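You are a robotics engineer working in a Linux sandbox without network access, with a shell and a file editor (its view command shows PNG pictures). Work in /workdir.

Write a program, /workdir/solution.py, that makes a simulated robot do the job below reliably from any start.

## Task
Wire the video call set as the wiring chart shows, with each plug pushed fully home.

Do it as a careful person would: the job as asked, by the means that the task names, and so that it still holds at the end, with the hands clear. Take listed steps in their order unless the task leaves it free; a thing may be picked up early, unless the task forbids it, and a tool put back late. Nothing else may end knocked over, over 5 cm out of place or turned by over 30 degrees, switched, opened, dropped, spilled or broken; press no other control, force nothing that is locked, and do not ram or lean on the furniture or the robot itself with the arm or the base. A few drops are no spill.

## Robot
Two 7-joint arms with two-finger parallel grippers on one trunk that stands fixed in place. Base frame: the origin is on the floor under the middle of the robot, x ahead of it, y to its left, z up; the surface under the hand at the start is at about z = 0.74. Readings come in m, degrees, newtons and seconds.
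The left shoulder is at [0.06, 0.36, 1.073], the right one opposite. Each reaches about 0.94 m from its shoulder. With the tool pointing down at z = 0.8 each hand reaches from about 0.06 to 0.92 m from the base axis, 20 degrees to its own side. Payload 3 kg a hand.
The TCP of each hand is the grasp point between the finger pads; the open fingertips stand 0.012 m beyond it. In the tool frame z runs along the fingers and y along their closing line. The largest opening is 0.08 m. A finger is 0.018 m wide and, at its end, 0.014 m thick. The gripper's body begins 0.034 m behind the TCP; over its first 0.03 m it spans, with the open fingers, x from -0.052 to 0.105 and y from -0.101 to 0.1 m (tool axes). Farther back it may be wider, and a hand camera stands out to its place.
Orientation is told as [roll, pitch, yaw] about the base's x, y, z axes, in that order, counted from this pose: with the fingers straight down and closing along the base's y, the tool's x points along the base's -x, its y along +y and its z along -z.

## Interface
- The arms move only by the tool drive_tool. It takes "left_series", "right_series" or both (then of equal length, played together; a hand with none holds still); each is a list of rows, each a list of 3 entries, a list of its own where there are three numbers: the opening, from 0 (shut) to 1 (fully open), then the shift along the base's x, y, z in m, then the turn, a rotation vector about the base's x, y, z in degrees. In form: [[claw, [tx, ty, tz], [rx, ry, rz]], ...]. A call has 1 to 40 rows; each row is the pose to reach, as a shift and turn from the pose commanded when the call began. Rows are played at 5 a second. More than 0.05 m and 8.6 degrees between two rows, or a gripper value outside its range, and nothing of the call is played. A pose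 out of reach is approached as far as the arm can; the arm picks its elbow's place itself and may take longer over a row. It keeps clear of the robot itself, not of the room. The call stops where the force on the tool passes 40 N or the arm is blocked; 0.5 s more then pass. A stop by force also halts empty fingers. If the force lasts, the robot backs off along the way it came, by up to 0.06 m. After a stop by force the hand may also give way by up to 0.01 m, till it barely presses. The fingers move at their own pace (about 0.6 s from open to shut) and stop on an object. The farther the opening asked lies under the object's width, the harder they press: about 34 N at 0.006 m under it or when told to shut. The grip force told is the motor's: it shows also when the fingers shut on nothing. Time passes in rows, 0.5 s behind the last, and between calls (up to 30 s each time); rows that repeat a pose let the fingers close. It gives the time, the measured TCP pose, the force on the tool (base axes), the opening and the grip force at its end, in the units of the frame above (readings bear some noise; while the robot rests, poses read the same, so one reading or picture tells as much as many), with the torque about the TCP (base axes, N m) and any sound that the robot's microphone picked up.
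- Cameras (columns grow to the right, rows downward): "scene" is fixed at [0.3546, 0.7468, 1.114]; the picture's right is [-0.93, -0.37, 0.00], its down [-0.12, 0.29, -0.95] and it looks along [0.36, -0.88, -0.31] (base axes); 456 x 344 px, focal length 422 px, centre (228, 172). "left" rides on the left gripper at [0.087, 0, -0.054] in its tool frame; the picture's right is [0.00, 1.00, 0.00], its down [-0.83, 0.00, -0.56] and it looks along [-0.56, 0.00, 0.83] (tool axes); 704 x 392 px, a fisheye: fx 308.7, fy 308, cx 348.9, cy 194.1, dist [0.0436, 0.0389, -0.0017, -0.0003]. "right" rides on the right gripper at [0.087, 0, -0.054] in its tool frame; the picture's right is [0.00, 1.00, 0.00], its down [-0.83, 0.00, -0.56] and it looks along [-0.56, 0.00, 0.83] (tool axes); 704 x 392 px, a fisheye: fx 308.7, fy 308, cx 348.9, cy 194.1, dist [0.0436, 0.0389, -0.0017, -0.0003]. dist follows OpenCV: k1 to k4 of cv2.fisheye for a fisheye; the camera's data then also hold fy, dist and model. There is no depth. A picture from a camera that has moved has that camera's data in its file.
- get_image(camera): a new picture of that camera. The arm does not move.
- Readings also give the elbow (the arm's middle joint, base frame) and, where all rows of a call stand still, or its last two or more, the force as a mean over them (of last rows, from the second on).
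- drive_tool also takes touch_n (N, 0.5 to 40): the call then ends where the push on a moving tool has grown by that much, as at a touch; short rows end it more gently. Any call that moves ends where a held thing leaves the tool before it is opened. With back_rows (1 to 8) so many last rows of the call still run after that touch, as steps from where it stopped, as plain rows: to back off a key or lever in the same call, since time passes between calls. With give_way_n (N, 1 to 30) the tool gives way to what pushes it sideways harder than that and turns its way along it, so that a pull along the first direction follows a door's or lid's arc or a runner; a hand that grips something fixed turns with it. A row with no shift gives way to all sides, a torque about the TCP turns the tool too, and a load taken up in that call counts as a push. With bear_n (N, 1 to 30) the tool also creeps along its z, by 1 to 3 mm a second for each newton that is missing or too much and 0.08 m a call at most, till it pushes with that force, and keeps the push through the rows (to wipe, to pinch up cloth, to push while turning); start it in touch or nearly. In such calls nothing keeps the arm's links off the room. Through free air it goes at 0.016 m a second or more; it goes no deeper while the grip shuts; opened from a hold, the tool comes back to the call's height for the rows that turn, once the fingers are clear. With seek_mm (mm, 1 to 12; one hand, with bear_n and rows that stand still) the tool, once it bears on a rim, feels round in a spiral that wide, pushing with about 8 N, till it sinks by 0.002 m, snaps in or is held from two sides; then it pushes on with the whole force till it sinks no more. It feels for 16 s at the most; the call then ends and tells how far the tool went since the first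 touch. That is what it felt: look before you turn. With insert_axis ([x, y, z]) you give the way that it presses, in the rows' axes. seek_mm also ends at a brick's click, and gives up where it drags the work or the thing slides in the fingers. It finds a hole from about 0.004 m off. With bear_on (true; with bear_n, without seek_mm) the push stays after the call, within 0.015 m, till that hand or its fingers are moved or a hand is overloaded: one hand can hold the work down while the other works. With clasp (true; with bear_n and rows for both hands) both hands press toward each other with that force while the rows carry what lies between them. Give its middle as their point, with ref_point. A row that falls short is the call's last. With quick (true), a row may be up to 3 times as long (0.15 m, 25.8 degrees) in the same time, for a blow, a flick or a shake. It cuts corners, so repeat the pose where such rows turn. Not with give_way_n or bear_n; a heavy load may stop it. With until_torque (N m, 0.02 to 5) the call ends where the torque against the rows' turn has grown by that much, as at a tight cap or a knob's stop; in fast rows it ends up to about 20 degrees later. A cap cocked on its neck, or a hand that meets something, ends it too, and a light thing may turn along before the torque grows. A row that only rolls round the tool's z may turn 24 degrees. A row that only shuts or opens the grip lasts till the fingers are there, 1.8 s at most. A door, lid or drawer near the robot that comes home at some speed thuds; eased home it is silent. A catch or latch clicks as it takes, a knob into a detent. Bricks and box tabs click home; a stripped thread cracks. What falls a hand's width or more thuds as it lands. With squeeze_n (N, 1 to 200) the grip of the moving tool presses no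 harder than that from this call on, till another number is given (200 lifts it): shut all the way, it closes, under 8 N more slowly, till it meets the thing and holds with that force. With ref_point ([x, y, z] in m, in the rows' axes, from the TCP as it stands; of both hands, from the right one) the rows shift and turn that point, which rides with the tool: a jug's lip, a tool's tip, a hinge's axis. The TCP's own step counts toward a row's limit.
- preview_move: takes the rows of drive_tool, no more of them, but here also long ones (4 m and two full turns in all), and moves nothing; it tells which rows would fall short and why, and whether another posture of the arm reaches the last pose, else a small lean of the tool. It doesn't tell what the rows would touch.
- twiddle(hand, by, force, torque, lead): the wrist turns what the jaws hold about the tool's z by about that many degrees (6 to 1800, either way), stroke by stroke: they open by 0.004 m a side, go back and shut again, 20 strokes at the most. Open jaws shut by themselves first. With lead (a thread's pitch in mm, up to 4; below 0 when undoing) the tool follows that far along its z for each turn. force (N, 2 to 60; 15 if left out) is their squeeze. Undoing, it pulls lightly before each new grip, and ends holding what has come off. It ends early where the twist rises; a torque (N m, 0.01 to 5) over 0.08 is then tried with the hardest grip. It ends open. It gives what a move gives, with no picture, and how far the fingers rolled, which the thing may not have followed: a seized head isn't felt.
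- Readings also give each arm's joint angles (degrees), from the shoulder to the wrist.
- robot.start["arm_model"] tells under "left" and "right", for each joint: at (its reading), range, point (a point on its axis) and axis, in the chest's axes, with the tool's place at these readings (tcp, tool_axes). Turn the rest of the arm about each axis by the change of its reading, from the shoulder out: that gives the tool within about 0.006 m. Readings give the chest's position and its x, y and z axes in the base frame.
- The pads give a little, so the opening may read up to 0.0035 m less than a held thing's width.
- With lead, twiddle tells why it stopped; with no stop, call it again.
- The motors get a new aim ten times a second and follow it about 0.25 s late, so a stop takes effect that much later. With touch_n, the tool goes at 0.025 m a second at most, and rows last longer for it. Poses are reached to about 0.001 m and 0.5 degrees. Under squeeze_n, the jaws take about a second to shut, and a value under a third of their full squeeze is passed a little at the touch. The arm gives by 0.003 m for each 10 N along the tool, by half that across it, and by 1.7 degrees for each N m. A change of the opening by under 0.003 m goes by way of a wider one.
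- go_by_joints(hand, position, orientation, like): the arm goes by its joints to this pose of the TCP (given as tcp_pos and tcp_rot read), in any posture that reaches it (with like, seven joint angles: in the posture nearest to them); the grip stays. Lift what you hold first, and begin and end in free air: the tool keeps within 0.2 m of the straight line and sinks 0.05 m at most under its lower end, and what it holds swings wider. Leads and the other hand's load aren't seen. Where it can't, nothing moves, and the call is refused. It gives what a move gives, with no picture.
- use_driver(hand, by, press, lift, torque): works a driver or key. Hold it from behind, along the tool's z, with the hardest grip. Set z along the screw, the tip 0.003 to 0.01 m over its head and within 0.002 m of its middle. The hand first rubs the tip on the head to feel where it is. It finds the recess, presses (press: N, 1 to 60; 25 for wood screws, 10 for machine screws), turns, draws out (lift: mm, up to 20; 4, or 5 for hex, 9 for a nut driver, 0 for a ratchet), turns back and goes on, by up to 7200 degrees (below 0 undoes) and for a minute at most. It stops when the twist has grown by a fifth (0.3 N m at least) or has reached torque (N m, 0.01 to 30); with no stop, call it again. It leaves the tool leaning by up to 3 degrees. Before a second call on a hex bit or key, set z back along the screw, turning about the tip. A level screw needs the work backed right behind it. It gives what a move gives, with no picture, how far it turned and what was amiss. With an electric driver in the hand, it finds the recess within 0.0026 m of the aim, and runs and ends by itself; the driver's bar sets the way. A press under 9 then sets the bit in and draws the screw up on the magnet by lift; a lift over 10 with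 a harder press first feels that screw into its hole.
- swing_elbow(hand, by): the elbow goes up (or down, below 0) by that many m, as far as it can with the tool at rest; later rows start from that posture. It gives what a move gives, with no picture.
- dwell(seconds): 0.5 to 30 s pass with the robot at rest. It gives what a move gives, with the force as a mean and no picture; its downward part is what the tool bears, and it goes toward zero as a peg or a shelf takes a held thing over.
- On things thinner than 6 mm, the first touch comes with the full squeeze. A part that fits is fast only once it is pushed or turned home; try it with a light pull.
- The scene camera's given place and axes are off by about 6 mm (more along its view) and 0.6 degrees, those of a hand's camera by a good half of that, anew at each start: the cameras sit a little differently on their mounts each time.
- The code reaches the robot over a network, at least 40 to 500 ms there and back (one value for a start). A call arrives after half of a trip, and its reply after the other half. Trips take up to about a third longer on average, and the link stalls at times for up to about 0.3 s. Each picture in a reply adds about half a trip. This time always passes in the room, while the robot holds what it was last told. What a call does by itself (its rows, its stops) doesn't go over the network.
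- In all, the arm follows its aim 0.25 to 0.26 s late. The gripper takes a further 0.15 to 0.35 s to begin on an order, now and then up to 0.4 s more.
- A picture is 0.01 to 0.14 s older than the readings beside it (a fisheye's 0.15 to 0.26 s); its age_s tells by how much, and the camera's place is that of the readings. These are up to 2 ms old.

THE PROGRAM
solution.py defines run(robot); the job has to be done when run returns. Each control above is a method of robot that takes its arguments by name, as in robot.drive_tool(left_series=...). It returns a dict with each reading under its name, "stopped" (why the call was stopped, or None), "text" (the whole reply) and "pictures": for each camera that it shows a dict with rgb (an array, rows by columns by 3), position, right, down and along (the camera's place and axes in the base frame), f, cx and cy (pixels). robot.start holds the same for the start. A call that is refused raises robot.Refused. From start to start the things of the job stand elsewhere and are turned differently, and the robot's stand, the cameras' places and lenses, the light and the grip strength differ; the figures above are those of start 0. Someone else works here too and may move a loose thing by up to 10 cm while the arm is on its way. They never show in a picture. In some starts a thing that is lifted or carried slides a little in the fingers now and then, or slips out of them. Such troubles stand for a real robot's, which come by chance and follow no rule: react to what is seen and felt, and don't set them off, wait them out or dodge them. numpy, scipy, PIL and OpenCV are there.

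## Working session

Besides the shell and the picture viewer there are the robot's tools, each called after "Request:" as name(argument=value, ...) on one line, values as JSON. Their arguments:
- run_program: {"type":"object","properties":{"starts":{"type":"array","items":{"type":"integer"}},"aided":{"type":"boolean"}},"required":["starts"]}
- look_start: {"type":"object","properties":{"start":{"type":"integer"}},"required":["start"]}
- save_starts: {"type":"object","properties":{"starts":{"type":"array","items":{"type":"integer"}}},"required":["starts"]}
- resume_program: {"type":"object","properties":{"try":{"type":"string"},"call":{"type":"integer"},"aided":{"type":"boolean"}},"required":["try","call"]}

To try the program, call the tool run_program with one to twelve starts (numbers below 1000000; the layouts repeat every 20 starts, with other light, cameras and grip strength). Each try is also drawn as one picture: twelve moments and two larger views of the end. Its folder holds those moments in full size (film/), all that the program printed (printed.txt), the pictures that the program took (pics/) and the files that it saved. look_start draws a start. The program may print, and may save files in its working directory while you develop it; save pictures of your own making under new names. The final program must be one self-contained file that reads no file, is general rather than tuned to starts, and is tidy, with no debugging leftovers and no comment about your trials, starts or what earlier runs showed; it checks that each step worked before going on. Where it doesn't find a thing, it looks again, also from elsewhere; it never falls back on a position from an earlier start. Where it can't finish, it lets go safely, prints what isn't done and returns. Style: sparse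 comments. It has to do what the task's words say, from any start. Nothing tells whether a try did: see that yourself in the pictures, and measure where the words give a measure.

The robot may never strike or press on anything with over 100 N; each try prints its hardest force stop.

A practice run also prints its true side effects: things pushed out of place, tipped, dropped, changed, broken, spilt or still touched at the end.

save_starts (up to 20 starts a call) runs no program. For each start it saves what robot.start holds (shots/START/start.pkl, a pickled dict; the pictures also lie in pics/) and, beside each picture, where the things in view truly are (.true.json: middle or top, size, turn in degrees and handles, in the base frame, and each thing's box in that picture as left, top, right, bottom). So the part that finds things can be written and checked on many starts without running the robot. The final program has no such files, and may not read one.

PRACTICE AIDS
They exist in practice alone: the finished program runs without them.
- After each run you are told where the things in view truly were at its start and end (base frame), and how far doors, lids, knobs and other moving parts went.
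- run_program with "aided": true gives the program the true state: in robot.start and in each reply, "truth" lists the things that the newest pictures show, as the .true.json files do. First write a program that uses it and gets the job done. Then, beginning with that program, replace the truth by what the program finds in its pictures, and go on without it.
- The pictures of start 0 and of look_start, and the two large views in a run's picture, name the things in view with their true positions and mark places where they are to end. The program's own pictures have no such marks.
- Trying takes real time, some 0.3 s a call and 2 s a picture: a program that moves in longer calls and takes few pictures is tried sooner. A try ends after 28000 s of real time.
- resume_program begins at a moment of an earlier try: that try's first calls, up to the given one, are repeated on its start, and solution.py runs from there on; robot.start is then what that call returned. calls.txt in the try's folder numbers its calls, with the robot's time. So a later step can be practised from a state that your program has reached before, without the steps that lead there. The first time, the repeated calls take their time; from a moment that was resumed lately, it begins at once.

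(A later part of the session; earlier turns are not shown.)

```bash
cd /workdir && cat src/e_job.py
```

```text
# A task without a socket only lays the plug down near its goal.
Task = namedtuple("Task", "plug socket goal")


def lead_of(name):
    return next(colour for colour in CHART if name in CHART[colour])


def side_of(colour):
    return int(np.sign(SOCKETS[CHART[colour][1]].y))


def viewing_pose(plug):
    return np.array([min(plug.place[0] + 0.03, -0.05), plug.place[1], 0.12]), [0, 0, 0]


class Job:
    """Plug in the leads' outer ends, so that none can slide off the table. Comb the left leads apart from
    the right ones, so that their loops cannot hook. Plug in the hub ends, then look at and push every plug.
    """

    def __init__(self, robot):
        self.rig = Rig(robot)
        self.bench = self.rig.bench
        self.plugged, self.doubtful = set(), set()
        self.checked = set()
        self.tries, self.misses = Counter(), Counter()

    def hands_for(self, *places):
        def stretch(hand):
            shoulder = (hand.shoulder - self.bench.origin) @ self.bench.axes
            return max(np.linalg.norm(place - shoulder) for place in places)
        return sorted(self.rig.hands, key=stretch)

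    def send(self, hand, place, angles):
        """Bring an empty hand to a pose, with the other one out of its way."""
        idle = self.rig.other(hand)
        if np.linalg.norm(idle.place - rest_pose(idle)[0]) > 0.02:
            idle.travel(*rest_pose(idle))
        hand.opening = OPENING
        hand.travel(place, angles)

    def survey(self, spread):
        poses = {hand: ([-0.13, hand.side * spread, 0.28], [0, 0, 20]) for hand in self.rig.hands}
        self.rig.drive({hand: hand.route(*pose, 0.1) for hand, pose in poses.items()})
        for hand, pose in poses.items():
            if hand.flipped:
                hand.unwind()
                hand.travel(*pose)
            hand.raise_elbow()
        views = [hand.look() for hand in self.rig.hands]
        if not np.isfinite(self.bench.front):
            measure_table(self.bench, views)
        return TableMap(views)

    def fixed_plugs(self, colour):
        return [seated(self.bench, colour, name) for name in CHART[colour] if name in self.plugged]

    def seen_plugs(self, table, colour):
        taken = [image for end in self.fixed_plugs(colour) for image in table.images_of(end.place)]
        return [plug for plug in table.plugs(colour) if plug.score > 0.66 and plug.place[0] < 0
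                and not any(np.linalg.norm(plug.place - image) < 0.035 for image in taken)]

    def loose_plugs(self, table, colour):
        """The lead's free plugs; one that is hidden is guessed from the cable and has no score."""
        fixed = self.fixed_plugs(colour)
        plugs = self.seen_plugs(table, colour) if len(fixed) < 2 else []
        if len(fixed + plugs) == 1:
            plugs += filter(None, [table.far_end((fixed + plugs)[0])])
        return plugs[:2 - len(fixed)]

    def grasps(self, task, table):
        plug = task.plug
        lean = home_pose(self.bench.sockets[task.socket])[1][2] if task.socket else None
        grasps = plan_grasps(plug, table, table.heights(plug.colour, self.plugged), lean)
        grasps = [g._replace(cost=g.cost + 1.5 * self.misses[plug.colour, task.socket, g.kind]) for g in grasps]
        return sorted(grasps, key=lambda grasp: grasp.cost)

    def upset(self, task, table, loose):
        """How much plugging this plug in now would hinder the rest of the work."""
        plug, socket = task.plug, self.bench.sockets[task.socket]
        cable = [plug.place] + [place for place, _ in table.cable(plug, 0.25)]
        mate = next((end for end in loose if end.colour == plug.colour and end is not plug), None)
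        if mate:
            course = curve(socket, socket - [0.2, 0, 0], (plug.place + mate.place) / 2, mate.place)
            pull = np.linalg.norm(np.diff(course, axis=0), axis=1).sum() + BOOT - LEAD
            cost = max(10 * pull, -30 * pull) + 3 * self.bench.holds(np.array([plug.place, mate.place]), 0.05).all()
        else:
            course = curve(socket, socket - [0.15, 0, 0], cable[len(cable) // 2], cable[-1])
            cost = 5 - 25 * abs(socket[1]) + 3 * self.bench.holds(plug.place, 0.05)
        for other in loose:
            if other.colour != plug.colour:
                cost += 3 * np.exp(-(np.linalg.norm(course - other.place, axis=1).min() / 0.04) ** 2)
        covered = (table.read(table.layer(plug.colour), cable) < 0.4).sum()
        return cost + 0.7 * min(covered, 3) + 25 * task.socket.startswith("hub")

    def next_task(self, table, loose):
        ranked = []
        for colour in CHART:
            plugs = sorted((plug for plug in loose if plug.colour == colour), key=lambda plug: plug.place[1])
            names = sorted(set(CHART[colour]) - self.plugged, key=lambda name: SOCKETS[name].y)
            for plug, name in zip(plugs, names):
                wish = [-0.17, SOCKETS[name].y, 0] - plug.place
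                task = Task(plug, name, plug.place + (wish.clip(-0.05, 0.05) if len(names) == 2 else wish))
                rank = self.upset(task, table, loose)
                if plug.score and plug.place[0] > -0.055 and len(names) == 2 and self.tries[colour, None] < 4:
                    task, rank = Task(plug, None, plug.place), -5
                if self.tries[colour, task.socket] < 14:
                    effort = min([grasp.cost for grasp in self.grasps(task, table)] + [7])
                    ranked.append((rank + effort + 2 * max(self.tries[colour, task.socket] - 2, 0), task))
        return min(ranked, key=lambda entry: entry[0])[1] if ranked else None

    def combing_hands(self, loose):
        """The hands that are to draw free ends back out of the other side's half."""
        if self.tries["comb"] >= 3 or any(outer not in self.plugged for _, outer in CHART.values()):
            return []
        looped = {side_of(colour) for colour in CHART if CHART[colour][0] in self.plugged}
        astray = {side_of(plug.colour) for plug in loose if side_of(plug.colour) * plug.place[1] < -0.05} - looped
        sides = {1, -1} - looped if astray and not self.tries["comb"] else astray
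        return [hand for hand in self.rig.hands if hand.side in sides]

    def comb(self, hands, table):
        """Hook each side's cables with shut fingertips and draw them outward."""
        self.tries["comb"] += 1
        heights, strokes = table.heights(None, self.plugged), {}
        for hand in hands:
            sockets = [self.bench.sockets[name] for name in self.plugged if hand.side * SOCKETS[name].y > 0]
            innermost = min(sockets, key=lambda socket: abs(socket[1]))
            strokes[hand] = [(spot, UPRIGHT) for spot in comb_stroke(innermost, hand.side, table, heights)]
            hand.opening = 0.002
        self.rig.drive({hand: hand.route(at_height(stroke[0][0], 0.045), UPRIGHT, 0.09) for hand, stroke in strokes.items()})
        for hand, stroke in strokes.items():
            if not hand.move(stroke[0], touch_n=3, step=0.005) and hand.place[2] > COMB_Z + 0.002:
                raise Setback("the fingers met something beside the leads")
        self.rig.drive(strokes, touch_n=7, step=0.005)
        self.rig.drive({hand: [(hand.place + [0.0, -0.015 * hand.side, 0.004], UPRIGHT)] for hand in hands})

    def assign(self, task):
        """The hand for a task. A plug out of reach of the hand at its socket is first brought nearer."""
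        plug = task.plug
        if task.socket and plug.score:
            home = home_pose(self.bench.sockets[task.socket])
            for hand in self.hands_for(plug.place, home[0]):
                if hand.reaches(viewing_pose(plug), (home[0] + [0.012, 0, 0], home[1])):
                    return hand, task
            task = Task(plug, None, task.goal + [0, 0.07 * np.sign(home[0][1] - plug.place[1]), 0])
        return self.hands_for(plug.place)[0], task

    def examine(self, hand, rough, overview):
        """Look at a plug from near by; return it, a map of its surroundings and the views."""
        place, angles = viewing_pose(rough)
        views = []
        for aside in (0.06, 0.0):
            self.send(hand, place + [0, hand.side * aside, 0], angles)
            views.insert(0, hand.look())
        table = TableMap(views[:1] + overview.views)
        near = [plug for plug in self.seen_plugs(table, rough.colour)
                if np.linalg.norm(plug.place - rough.place) < (0.04 if rough.score else 0.08)]
        if rough.score and not near:
            self.misses[rough.colour] += 1
            if self.misses[rough.colour] % 3:
                raise Setback(f"the {rough.colour} plug is no longer where it was seen")
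        plug = locate(near[0], views) if near else Plug(rough.colour, rough.place, rough.axes, 0.0, rough.overhang)
        return plug, TableMap(table.views, max(plug.place[2] - 0.002, 0.005)), views

    def perform(self, task, overview):
        key = task.plug.colour, task.socket
        self.tries[key] += 1
        hand, task = self.assign(task)
        plug, table, views = self.examine(hand, task.plug, overview)
        for grasp in self.grasps(task._replace(plug=plug), table)[:12]:
            poses = (grasp.place + [0, 0, 0.05], grasp.angles), (grasp.place, grasp.angles)
            if grasp.cost < 8 and hand.reaches(*poses):
                break
        else:
            return self.rake(hand, plug, table)
        try:
            plug, askew = self.take(hand, plug, grasp, views)
            grip = hand.place, hand.angles
            if grasp.kind == "inserting" and not askew:
                if self.insert(hand, plug, task.socket):
                    return
                self.misses[(*key, "inserting")] += 1
            else:
                self.misses[(*key, "inserting")] //= 2
            self.lay_down(hand, plug, grip, askew, task.goal, table)
        except Setback:
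            self.misses[plug.colour, task.socket, grasp.kind] += 1
            raise

    def rake(self, hand, plug, table):
        """Draw a plug that cannot be gripped away from the devices with the fingertips."""
        heights = table.heights(plug.colour, self.plugged)
        lane = lattice(np.arange(-0.07, 0.02, 0.003), span(0.018, 0.003), [0.0])
        spots = [plug.place + [plug.shape.width / 2, 0, 0]] + [place for place, _ in table.cable(plug, 0.15)]
        x, y, _ = min(spots, key=lambda spot: table.read(heights, spot + lane).max() > 0.02)
        x = min(x + 0.008, -0.017)
        angles = [0, 0, np.interp(x, [-0.09, -0.017], [-10, -24])]
        hand.opening = 0.004
        hand.travel([x, y, 0.055], angles)
        touched = not hand.move(([x, y, 0.0018 + finger_depth(angles, 0.004)], angles), touch_n=3, step=0.004)
        z = hand.place[2]
        if z < 0.037:
            end = [max(x - 0.075, self.bench.front + 0.09), y, z - finger_depth(angles, 0.004) + 0.0134]
            hand.move((end, [0, 0, -10]), step=0.005, **({"bear_n": 4} if touched else {"touch_n": 6}))
        hand.move((at_height(hand.place, 0.08), hand.angles))

    def take(self, hand, plug, grasp, views):
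        """Grip the plug after a last look; return where it lies and how far it is rolled between the pads."""
        hand.opening = grasp.width + PLAY
        hand.travel(grasp.place + [0, 0, 0.05], grasp.angles)
        place, angles = grasp.place, grasp.angles
        if grasp.kind != "cable":
            views = views + [hand.look()]
            exact = fit_plug(plug, views, [0.003, 0.003, 0.002, 5, 4, 4])
            if exact.score < plug.score - 0.25:
                raise Setback(f"the {plug.colour} plug is no longer where it was seen")
            place = place + (exact.place - plug.place) * [1, 1, 0]
            angles = angles + [wrap(exact.yaw - plug.yaw), 0, 0]
            plug = exact
        hand.settle(place + [0, 0, 0.028], angles, 0.001)
        hand.move((place, angles), touch_n=4, step=0.005)
        if hand.place[2] > place[2] + grasp.leeway:
            raise Setback(f"the fingers met something beside the {plug.colour} lead")
        hand.grip(0.0)
        flat = grasp.kind != "cable" and not plug.shape.round
        if is_square(hand.gap, grasp.width, flat):
            return plug, 0.0
        tilted = rolled(plug, hand.gap, views) if flat else None
        if not tilted or tilted.score < plug.score - 0.03:
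            raise Setback(f"the fingers did not close on the {plug.colour} lead alone")
        return tilted, self.grip_rolled(hand, tilted)

    def grip_rolled(self, hand, plug):
        """Grip a plug that does not lie flat anew, with the hand rolled its way; return the roll that is left."""
        yaw, _, pitch = hand.angles
        roll = angles_of(plug.axes)[1] * (heading(yaw) @ heading(plug.yaw))
        if hand.gap < plug.shape.width - 0.0019:
            roll = np.copysign(90, heading(yaw)[1])
        angles, opening = np.array([yaw, np.clip(roll, -18, 18), pitch]), hand.gap + PLAY
        up = turn(angles * [1, 1, 0])[:, 2]
        middle = at_height(hand.place, plug.place[2])
        place = middle + up * (finger_depth(angles, opening) + 0.0008 - middle[2]) / up[2]
        if clearance(place, angles, opening) > 0.01:
            hand.grip(opening)
            hand.move((place, angles), touch_n=4)
            hand.grip(0.0)
        if hand.gap < plug.shape.height - 0.003:
            raise Setback(f"the {plug.colour} plug rolled out of the fingers")
        return 0.0 if abs(roll) < 50 and is_square(hand.gap, plug.shape.width, True) else roll - hand.angles[1]

    def lay_down(self, hand, plug, grip, askew, goal, table):
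        """Lay the held lead's plug where it is easy to grip, and as flat as the hand can roll it."""
        place, (yaw, _, pitch) = grip
        anchors = [end.place for end in self.fixed_plugs(plug.colour)]
        spot = free_spot(plug, place, goal, table, table.heights(plug.colour, self.plugged), anchors)
        if np.linalg.norm(place - plug.place) < 0.025:
            yaw += np.clip(-plug.yaw / 3, -40, 40)
        else:
            yaw += wrap(2 * (yaw_of(plug.place - spot) - yaw)) / 2 * 0.7
        for share in np.linspace(1, 0, 6):
            angles = [np.clip(yaw, -150, 90), share * np.clip(-askew, -34, 34), pitch]
            if turn(angles)[0, 2] < 0.3 and clearance(at_height(spot, 0.03), angles, OPENING) > 0.01:
                break
        lowest = max(0.017, 0.1 * abs(turn(angles)[2, 1]) - 0.018)
        hand.travel(at_height(spot, lowest + 0.028), angles, height=0.055, step=0.02)
        hand.move((at_height(spot, lowest), angles), touch_n=3, step=0.005)
        hand.grip(hand.gap + 0.012)

    def insert(self, hand, plug, name):
        """Push the held plug into the socket; tell whether it snapped home."""
        shape, socket = plug.shape, self.bench.sockets[name]
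        held = plug.within(hand.place, hand.angles)
        held = Plug(plug.colour, held.place * [1, 0, 1], turn((angles_of(held.axes) - angles_of(plug.axes) / 2) * [0, 0, 1]))
        angles = angles_of(held.axes.T)
        home = socket - turn(angles) @ held.point([BODY / 2, 0, 0])
        if angles[2] < -32 or clearance(home, angles, shape.width + PLAY) < 0.001:
            return False
        mouth = home - [shape.tip + 0.005, 0, 0]
        hand.travel([-0.095, socket[1], 0.05], angles, height=0.06, step=0.02)
        if not hand.move((mouth - [0.025, 0, -0.008], angles), (mouth - [0.012, 0, 0], angles), step=0.02):
            raise Setback(f"the {plug.colour} plug did not get to {name}")
        if hand.move((mouth, angles), touch_n=5, step=0.005):
            hand.settle(mouth, angles)
        self.doubtful.add(name)
        snaps = self.rig.heard["snap"]
        hand.press()
        if self.rig.heard["snap"] > snaps and hand.place[0] > home[0] - 0.008:
            self.plugged.add(name)
        else:
            hand.move(([mouth[0] - 0.01, *hand.place[1:]], hand.angles), step=0.005)
        if hand.gap > shape.width / 2:
            self.doubtful.discard(name)
        return name in self.plugged

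    def let_go(self, hand):
        """Set down whatever still hangs in the fingers, open them a little and lift clear."""
        if hand.opening == 0 and hand.gap > 0.001:
            if hand.place[2] > 0.028 and not self.at_socket(hand):
                place = np.r_[min(hand.place[0], -0.15), hand.place[1], 0.05]
                angles = [hand.angles[0], 0, -10]
                hand.move((place, angles), step=0.02)
                hand.move((at_height(place, 0.017), angles), touch_n=3, step=0.005)
            hand.grip(hand.gap + 0.008)
        if hand.place[2] < 0.07:
            hand.move((at_height(hand.place, 0.085), hand.angles), step=0.02)
            hand.grip(OPENING)

    def at_socket(self, hand):
        return any(np.linalg.norm(hand.place - home_pose(self.bench.sockets[name])[0]) < 0.015
                   for pair in CHART.values() for name in pair)

    def inspect(self, name, push):
        """See whether the socket's plug is there; push it home if asked to or if it stands out."""
        home = seated(self.bench, lead_of(name), name)
        hand = self.hands_for(home.place)[0]
        self.send(hand, [-0.07, home.place[1] + 0.03 * hand.side, 0.11], [90 * hand.side, 0, 0])
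        plug = fit_plug(home, [hand.look()], [0.006, 0.001, 0.0003, 3, 1, 1])
        offset = plug.place - home.place
        there = plug.score > 0.4 and -plug.shape.tip - 0.002 < offset[0] < 0.015
        if not there or offset[0] < -0.003:
            self.plugged.discard(name)
        if there and (push or name not in self.plugged):
            self.push_home(hand, name, offset, plug.yaw)
            self.let_go(hand)

    def push_home(self, hand, name, offset, skew):
        width = SHAPES[lead_of(name)].width
        home, angles = home_pose(self.bench.sockets[name])
        place = home + [min(offset[0], 0.0) - 0.002, 0, 0]
        over, turned = place + [0, 1.2 * offset[1], 0], angles + [skew, 0, 0]
        while clearance(over, turned, width + PLAY) < 0.002 and turned[2] > -26:
            turned[2] -= 2
        hand.opening = width + PLAY - 0.001
        hand.travel(over + [-0.006, 0, 0.03], turned)
        hand.move((over, turned), touch_n=4, step=0.005)
        if hand.place[2] > place[2] + 0.003:
            raise Setback(f"the fingers met something beside the plug at {name}")
        hand.settle(at_height(place, hand.place[2]), angles, 0.001)
        hand.grip(0.0)
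        if hand.gap < width - 0.003:
            self.plugged.discard(name)
            raise Setback(f"no plug was felt at {name}")
        snaps = self.rig.heard["snap"]
        hand.press()
        if self.rig.heard["snap"] > snaps or hand.place[0] > home[0] - 0.006:
            self.plugged.add(name)

    def step(self):
        """Do the next thing; tell whether there was one."""
        if self.rig.heard.pop("pop", 0):
            self.doubtful |= self.plugged
            self.checked.clear()
        if self.doubtful:
            name = min(self.doubtful, key=lambda name: SOCKETS[name].y)
            self.doubtful.remove(name)
            self.inspect(name, push=False)
            return True
        for spread in (0.28, 0.18, 0.4) if len(self.plugged) < 2 * len(CHART) else ():
            table = self.survey(spread)
            loose = [plug for colour in CHART for plug in self.loose_plugs(table, colour)]
            if hands := self.combing_hands(loose):
                self.checked.clear()
                self.comb(hands, table)
                return True
            if task := self.next_task(table, loose):
                self.checked.clear()
                self.perform(task, table)
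                return True
        unchecked = sorted(self.plugged - self.checked, key=lambda name: SOCKETS[name].y)
        for name in unchecked:
            self.checked.add(name)
            self.inspect(name, push=True)
        return bool(unchecked)

    def work(self):
        calibrate(self.rig)
        for _ in range(160):
            try:
                if not self.step():
                    return
            except (Setback, self.rig.robot.Refused) as setback:
                print(f"Setback: {setback}")
            for hand in self.rig.hands:
                self.let_go(hand)

    def finish(self):
        for hand in self.rig.hands:
            self.let_go(hand)
            hand.move(*hand.route(*rest_pose(hand), 0.09))
        missing = [f"{colour} lead at {name}" for colour in CHART for name in CHART[colour] if name not in self.plugged]
        print("Not done: " + ", ".join(missing) if missing else "All five leads are wired as the chart shows.")


def run(robot):
    job = Job(robot)
    try:
        job.work()
    except (Setback, robot.Refused) as trouble:
        print(f"Stopped: {trouble}")
    job.finish()
```

```bash
cd /workdir && cat src/a_base.py
```

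```text
"""Wire the video call set as its wiring chart shows.

Work is done in the bench frame: origin on the table under the hub's middle socket,
x into the devices, y to the left, z up. Angles of a hand are (yaw, roll, pitch) in degrees.
"""
from collections import Counter, namedtuple
from contextlib import suppress
from functools import cached_property, lru_cache
from itertools import product

import cv2
import numpy as np
from scipy import ndimage
from scipy.optimize import least_squares, minimize
from scipy.spatial.transform import Rotation

# Lead: its socket on the hub, its socket on the other device.
CHART = {
    "black": ("hub VIDEO", "monitor VIDEO"),
    "green": ("hub SOUND", "speakerphone IN"),
    "red": ("hub USB 2", "camera USB"),
    "yellow": ("hub NET", "router NET 1"),
    "white": ("hub DC", "power DC"),
}
COLOURS = list(CHART)

Socket = namedtuple("Socket", "y width height round shade")
SOCKETS = {
    "monitor VIDEO": Socket(0.357, 0.0150, 0.0055, False, 0.15),
    "speakerphone IN": Socket(0.239, 0.0044, 0.0044, True, 0.45),
    "speakerphone OUT": Socket(0.195, 0.0044, 0.0044, True, 0.45),
    "hub VIDEO": Socket(0.110, 0.0150, 0.0055, False, 1.0),
    "hub MIC": Socket(0.072, 0.0044, 0.0044, True, 1.0),
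    "hub SOUND": Socket(0.036, 0.0044, 0.0044, True, 1.0),
    "hub USB 1": Socket(0.0, 0.0130, 0.0055, False, 1.0),
    "hub USB 2": Socket(-0.036, 0.0130, 0.0055, False, 1.0),
    "hub NET": Socket(-0.072, 0.0127, 0.0090, False, 1.0),
    "hub DC": Socket(-0.108, 0.0064, 0.0064, True, 1.0),
    "camera USB": Socket(-0.193, 0.0130, 0.0055, False, 0.15),
    "router NET 1": Socket(-0.277, 0.0127, 0.0090, False, 0.3),
    "router NET 2": Socket(-0.319, 0.0127, 0.0090, False, 0.3),
    "power DC": Socket(-0.403, 0.0064, 0.0064, True, 0.9),
}
SOCKET_Z = 0.026
TABLE_Z = 0.74

# Solids behind the front faces as (least x, least y, greatest y, height).
OBSTACLES = np.array([
    (0.0, -0.433, 0.422, 0.052),      # cases
    (0.022, -0.220, -0.166, 0.125),   # conference camera's head
    (0.052, 0.245, 0.470, 0.240),     # screen
    (0.060, -0.335, -0.260, 0.175),   # aerials
    (0.110, -0.400, 0.400, 0.320),    # chart
])

Shape = namedtuple("Shape", "width height round tip tip_width")
SHAPES = {
    "black": Shape(0.021, 0.012, False, 0.009, 0.014),
    "green": Shape(0.012, 0.012, True, 0.014, 0.0035),
    "red": Shape(0.017, 0.012, False, 0.009, 0.012),
    "yellow": Shape(0.015, 0.013, False, 0.013, 0.0117),
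    "white": Shape(0.013, 0.013, True, 0.010, 0.0055),
}
BODY, BOOT, CABLE = 0.032, 0.012, 0.0046
LEAD = 0.526  # between the middles of a lead's plugs

OPENING = 0.08
UPRIGHT = (0.0, 0.0, 0.0)
TOOL_DOWN = np.diag([-1.0, 1.0, -1.0])
CAMERA_PLACE = np.array([0.087, 0.0, -0.054])
CAMERA_AXES = np.array([[0, 1, 0], [-0.8268, 0, -0.5625], [-0.5625, 0, 0.8268]])


class Setback(Exception):
    """A step did not work and has to be planned anew."""


def turn(angles):
    return Rotation.from_euler("ZXY", angles, degrees=True).as_matrix()


def angles_of(matrix, near_yaw=0.0):
    angles = Rotation.from_matrix(matrix).as_euler("ZXY", degrees=True)
    angles[0] = near_yaw + wrap(angles[0] - near_yaw)
    return angles


def wrap(degrees):
    return (degrees + 180) % 360 - 180


def heading(yaw):
    return np.array([np.cos(np.radians(yaw)), np.sin(np.radians(yaw)), 0.0])


def yaw_of(way):
    return np.degrees(np.arctan2(way[1], way[0]))


def at_height(point, z):
    return np.array([point[0], point[1], z])


def lattice(*axes):
    return np.stack(np.meshgrid(*axes, indexing="ij"), -1)


def span(half, step):
    count = int(round(half / step))
    return np.arange(-count, count + 1) * step


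def clearance(place, angles, opening):
    """The gap between a hand in this pose and the devices."""
    parts = [lattice([-0.009, 0.009], [-opening / 2 - thick, opening / 2 + thick], [z])
             for thick, z in ((0.014, -0.012), (0.026, 0.022), (0.032, 0.034))]
    parts += [lattice([-0.018, 0.018], span(0.1, 0.005), [0.034]),
              lattice([-0.03, 0.03], span(0.1, 0.025), [0.07]),
              lattice([0.052], span(0.04, 0.02), [0.042, 0.082]),
              lattice([-0.115, -0.09, -0.06], [-0.03, 0.03], [0.046, 0.09]),
              lattice([-0.05, 0.0, 0.05], span(0.05, 0.025), [0.12, 0.2, 0.28])]
    x, y, z = (place + np.concatenate([part.reshape(-1, 3) for part in parts]) @ turn(angles).T).T[..., None]
    front, right, left, top = OBSTACLES.T
    return np.max([front - x, right - y, y - left, z - top], axis=0).min()


class Bench:
    """Where the devices, their sockets and the table's edges are."""

    def __init__(self):
        self.origin = np.array([0.0, 0.0, TABLE_Z])
        self.yaw = 0.0
        self.sockets = {name: np.array([0.0, s.y, SOCKET_Z]) for name, s in SOCKETS.items()}
        self.front, self.left, self.right = -np.inf, np.inf, -np.inf

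    @property
    def axes(self):
        return turn([self.yaw, 0, 0])

    def holds(self, points, margin):
        x, y = points[..., 0], points[..., 1]
        return (x > self.front + margin) & (y < self.left - margin) & (y > self.right + margin)


class View:
    """A hand camera's picture with the tool's pose at that time."""

    def __init__(self, hand, picture):
        self.hand, self.bench = hand, hand.bench
        self.rgb = picture["rgb"].astype(np.float32)
        self.focal = np.array([picture["f"], picture["fy"]])
        self.centre = np.array([picture["cx"], picture["cy"]])
        self.bend = np.r_[np.asarray(picture["dist"])[::-1], 1.0]
        self.tool = hand.base_pose()
        self.place()

    def place(self):
        bench, mount = self.bench, self.hand.mount
        self.tcp = (self.tool[0] - bench.origin) @ bench.axes
        self.turn = bench.axes.T @ self.tool[1]
        axes = CAMERA_AXES @ (self.turn @ TOOL_DOWN).T
        self.eye = self.tcp + self.turn @ TOOL_DOWN @ CAMERA_PLACE + mount[:3] @ axes
        self.axes = Rotation.from_rotvec(mount[3:]).as_matrix() @ axes

    def project(self, points):
        local = (np.asarray(points) - self.eye) @ self.axes.T
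        radius = np.hypot(local[..., 0], local[..., 1]) + 1e-12
        angle = np.arctan2(radius, local[..., 2])
        scale = angle * np.polyval(self.bend, angle ** 2) / radius
        return self.centre + self.focal * local[..., :2] * scale[..., None]

    def on_table(self, pixels):
        flat = (np.asarray(pixels, float) - self.centre) / self.focal
        bent = angle = np.linalg.norm(flat, axis=-1, keepdims=True) + 1e-12
        for _ in range(10):
            angle = bent / np.polyval(self.bend, angle ** 2)
        rays = np.concatenate([flat * np.sin(angle) / bent, np.cos(angle)], -1) @ self.axes
        return self.eye - rays * self.eye[2] / np.minimum(rays[..., 2:], -1e-3)

    @cached_property
    def scores(self):
        return colour_scores(self)

    def sample(self, points):
        pixels = self.project(points).astype(np.float32)
        return cv2.remap(self.rgb, pixels, None, cv2.INTER_CUBIC).clip(0, 255)

    def shows(self, points, margin=0.002):
        """Which points lie in the picture and are not behind the hand's own fingers."""
        pixels = self.project(points)
        size = np.array(self.rgb.shape[1::-1])
        seen = ((pixels > 4) & (pixels < size - 5)).all(-1)
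        seen &= np.linalg.norm(pixels - self.centre, axis=-1) < 0.49 * size[0]
        tool = self.turn @ TOOL_DOWN
        eye = (self.eye - self.tcp) @ tool
        rays = (np.asarray(points) - self.eye) @ tool
        for x in (0.0095, 0.003, -0.003, -0.0095):
            share = (x - eye[0]) / np.minimum(rays[..., 0], -1e-6)
            out = abs(eye[1] + share * rays[..., 1]) - self.tool[2] / 2
            z = eye[2] + share * rays[..., 2]
            thick = np.interp(z, [-0.022, -0.005], [0.027, 0.015]) + margin
            finger = (out > -margin) & (out < thick) & (z < 0.012 + margin)
            seen &= (share > 1) | ~(finger | (z < -0.03))
        return seen


class Hand:
    """One arm, moved in the bench frame."""

    def __init__(self, rig, name, side):
        self.rig, self.bench, self.name, self.side = rig, rig.bench, name, side
        self.shoulder = np.add(rig.reply["chest position"], rig.reply["arm_model"][name]["point"][0])
        self.mount = np.zeros(6)
        self.easy_posture = self.read("joint angles").tolist()
        self.opening = OPENING
        self.yaw = 0.0
        self.aim = self.base_pose()[:2]

    def read(self, what):
        return np.array(self.rig.reply[f"{self.name}_{what}"], float)

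    def base_pose(self):
        matrix = Rotation.from_euler("xyz", self.read("tcp_rot"), degrees=True).as_matrix()
        return self.read("tcp_pos"), matrix, self.gap

    @property
    def gap(self):
        return float(self.read("finger_gap"))

    @property
    def place(self):
        return (self.read("tcp_pos") - self.bench.origin) @ self.bench.axes

    @property
    def angles(self):
        return angles_of(self.bench.axes.T @ self.base_pose()[1], self.yaw)

    def path(self, waypoints, step, twist=7.5):
        """Base-frame poses, one a row, from the commanded pose through the waypoints."""
        axes = self.bench.axes
        last = np.r_[(self.aim[0] - self.bench.origin) @ axes, angles_of(axes.T @ self.aim[1], self.yaw)]
        poses = []
        for place, angles in waypoints:
            change = np.r_[place, angles] - last
            count = max(np.linalg.norm(change[:3]) / step, abs(change[3:]).sum() / twist, 1)
            for share in np.linspace(0, 1, int(np.ceil(count)) + 1)[1:]:
                pose = last + share * change
                poses.append((self.bench.origin + axes @ pose[:3], axes @ turn(pose[3:]), pose[3]))
            last = last + change
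        return poses

    def rows(self, poses):
        claw = float(np.clip(self.opening / OPENING, 0, 1))
        rows, last = [], np.zeros(3)
        for place, matrix, _ in poses:
            short = Rotation.from_matrix(matrix @ self.aim[1].T).as_rotvec(degrees=True)
            last = short if np.linalg.norm(short - last) < 180 else short * (1 - 360 / np.linalg.norm(short))
            rows.append([claw, (place - self.aim[0]).tolist(), last.tolist()])
        return rows

    def follow(self, poses, interrupted):
        """Keep track of the commanded pose after a call; tell whether its end was reached."""
        place, matrix, _ = self.base_pose()
        misses = [np.linalg.norm(place - p) + 0.1 * np.linalg.norm(matrix - m) for p, m, _ in poses]
        self.yaw = poses[int(np.argmin(misses))][2]
        goal, goal_matrix, _ = poses[-1]
        share = 1.0 if interrupted or misses[-1] > 0.006 else 0.4
        error = Rotation.from_matrix(matrix @ goal_matrix.T).as_rotvec()
        self.aim = (goal + share * (place - goal), Rotation.from_rotvec(share * error).as_matrix() @ goal_matrix)
        return misses[-1] < 0.012

    def reaches(self, *waypoints):
        rows = self.rows(self.path(waypoints, 0.2, 45))
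        return "short" not in self.rig.robot.preview_move(**{self.name + "_series": rows})["text"]

    def move(self, *waypoints, **options):
        return self.rig.drive({self: waypoints}, **options)

    def route(self, place, angles, height):
        """Waypoints up, across and down, as far back from the devices as the hand needs."""
        start, tilt = self.place, self.angles
        first, last = (at_height(point, max(point[2], height)) for point in (start, place))
        for back in (0.0, -0.07, -0.11, -0.16):
            ends = [np.r_[min(point[0], back), point[1:], turned] for point, turned in ((first, tilt), (last, angles))]
            if all(clearance(pose[:3], pose[3:], OPENING) > 0.015 for pose in np.linspace(*ends, 25)):
                break
        points = [np.r_[start, tilt], np.r_[first, tilt], *ends, np.r_[last, angles], np.r_[place, angles]]
        kept = [new for old, new in zip(points, points[1:]) if not np.allclose(old, new)] or points[-1:]
        return [(pose[:3], pose[3:]) for pose in kept for _ in range(2)][:-1]

    def travel(self, place, angles, height=0.09, **options):
        if not self.move(*self.route(place, angles, height), **options):
            raise Setback(self.rig.reply["stopped"] or f"the {self.name} hand fell short")

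    @property
    def flipped(self):
        return abs(self.read("joint angles")[[0, 4]]).max() > 100

    def unwind(self):
        self.travel([-0.3, self.side * 0.3, 0.32], UPRIGHT)
        with suppress(self.rig.robot.Refused):
            self.rig.note(self.rig.robot.go_by_joints(hand=self.name, position=self.read("tcp_pos").tolist(),
                                                      orientation=[0, 0, 0], like=self.easy_posture))
        self.aim = self.base_pose()[:2]

    def raise_elbow(self):
        for _ in range(3):
            if abs(self.read("joint angles")[2]) > 20:
                self.rig.note(self.rig.robot.swing_elbow(hand=self.name, by=0.2))

    def settle(self, place, angles, within=0.0006):
        for _ in range(3):
            if abs(self.place - place).max() < within:
                break
            self.move((place, angles))

    def grip(self, opening):
        self.opening = opening
        self.rig.play({self: [(*self.aim, self.yaw)] * 3})

    def press(self):
        """Feel the held plug into the socket ahead and push till it goes no farther."""
        way = self.bench.axes[:, 0].tolist()
        self.rig.play({self: [(*self.aim, self.yaw)] * 11}, insert_axis=way, bear_n=18, seek_mm=4)

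    def look(self):
        return View(self, self.rig.robot.get_image(camera=self.name)["pictures"][self.name])


class Rig:
    """The robot's two hands and its latest readings."""

    def __init__(self, robot):
        self.robot, self.reply = robot, robot.start
        self.bench = Bench()
        self.heard = Counter()
        self.left, self.right = self.hands = Hand(self, "left", 1), Hand(self, "right", -1)

    def other(self, hand):
        return self.right if hand is self.left else self.left

    def note(self, reply):
        self.reply = reply
        for sound in ("snap", "pop"):
            self.heard[sound] += str(reply.get("heard", "")).count(sound)

    def play(self, paths, **options):
        series = {hand.name + "_series": hand.rows(poses) for hand, poses in paths.items()}
        self.note(self.robot.drive_tool(**series, **options))
        stopped = bool(self.reply["stopped"])
        reached = [hand.follow(poses, stopped or "bear_n" in options) for hand, poses in paths.items()]
        return all(reached) and not stopped

    def drive(self, waypoints, step=0.04, **options):
        """Move hands through their waypoints; tell whether they got to the end."""
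        paths = {hand: hand.path(points, step) for hand, points in waypoints.items()}
        count = max(map(len, paths.values())) + 1
        paths = {hand: poses + poses[-1:] * (count - len(poses)) for hand, poses in paths.items()}
        size = int(np.ceil(count / np.ceil(count / 22)))
        return all(self.play({hand: poses[i:i + size] for hand, poses in paths.items()}, **options)
                   for i in range(0, count, size))
```

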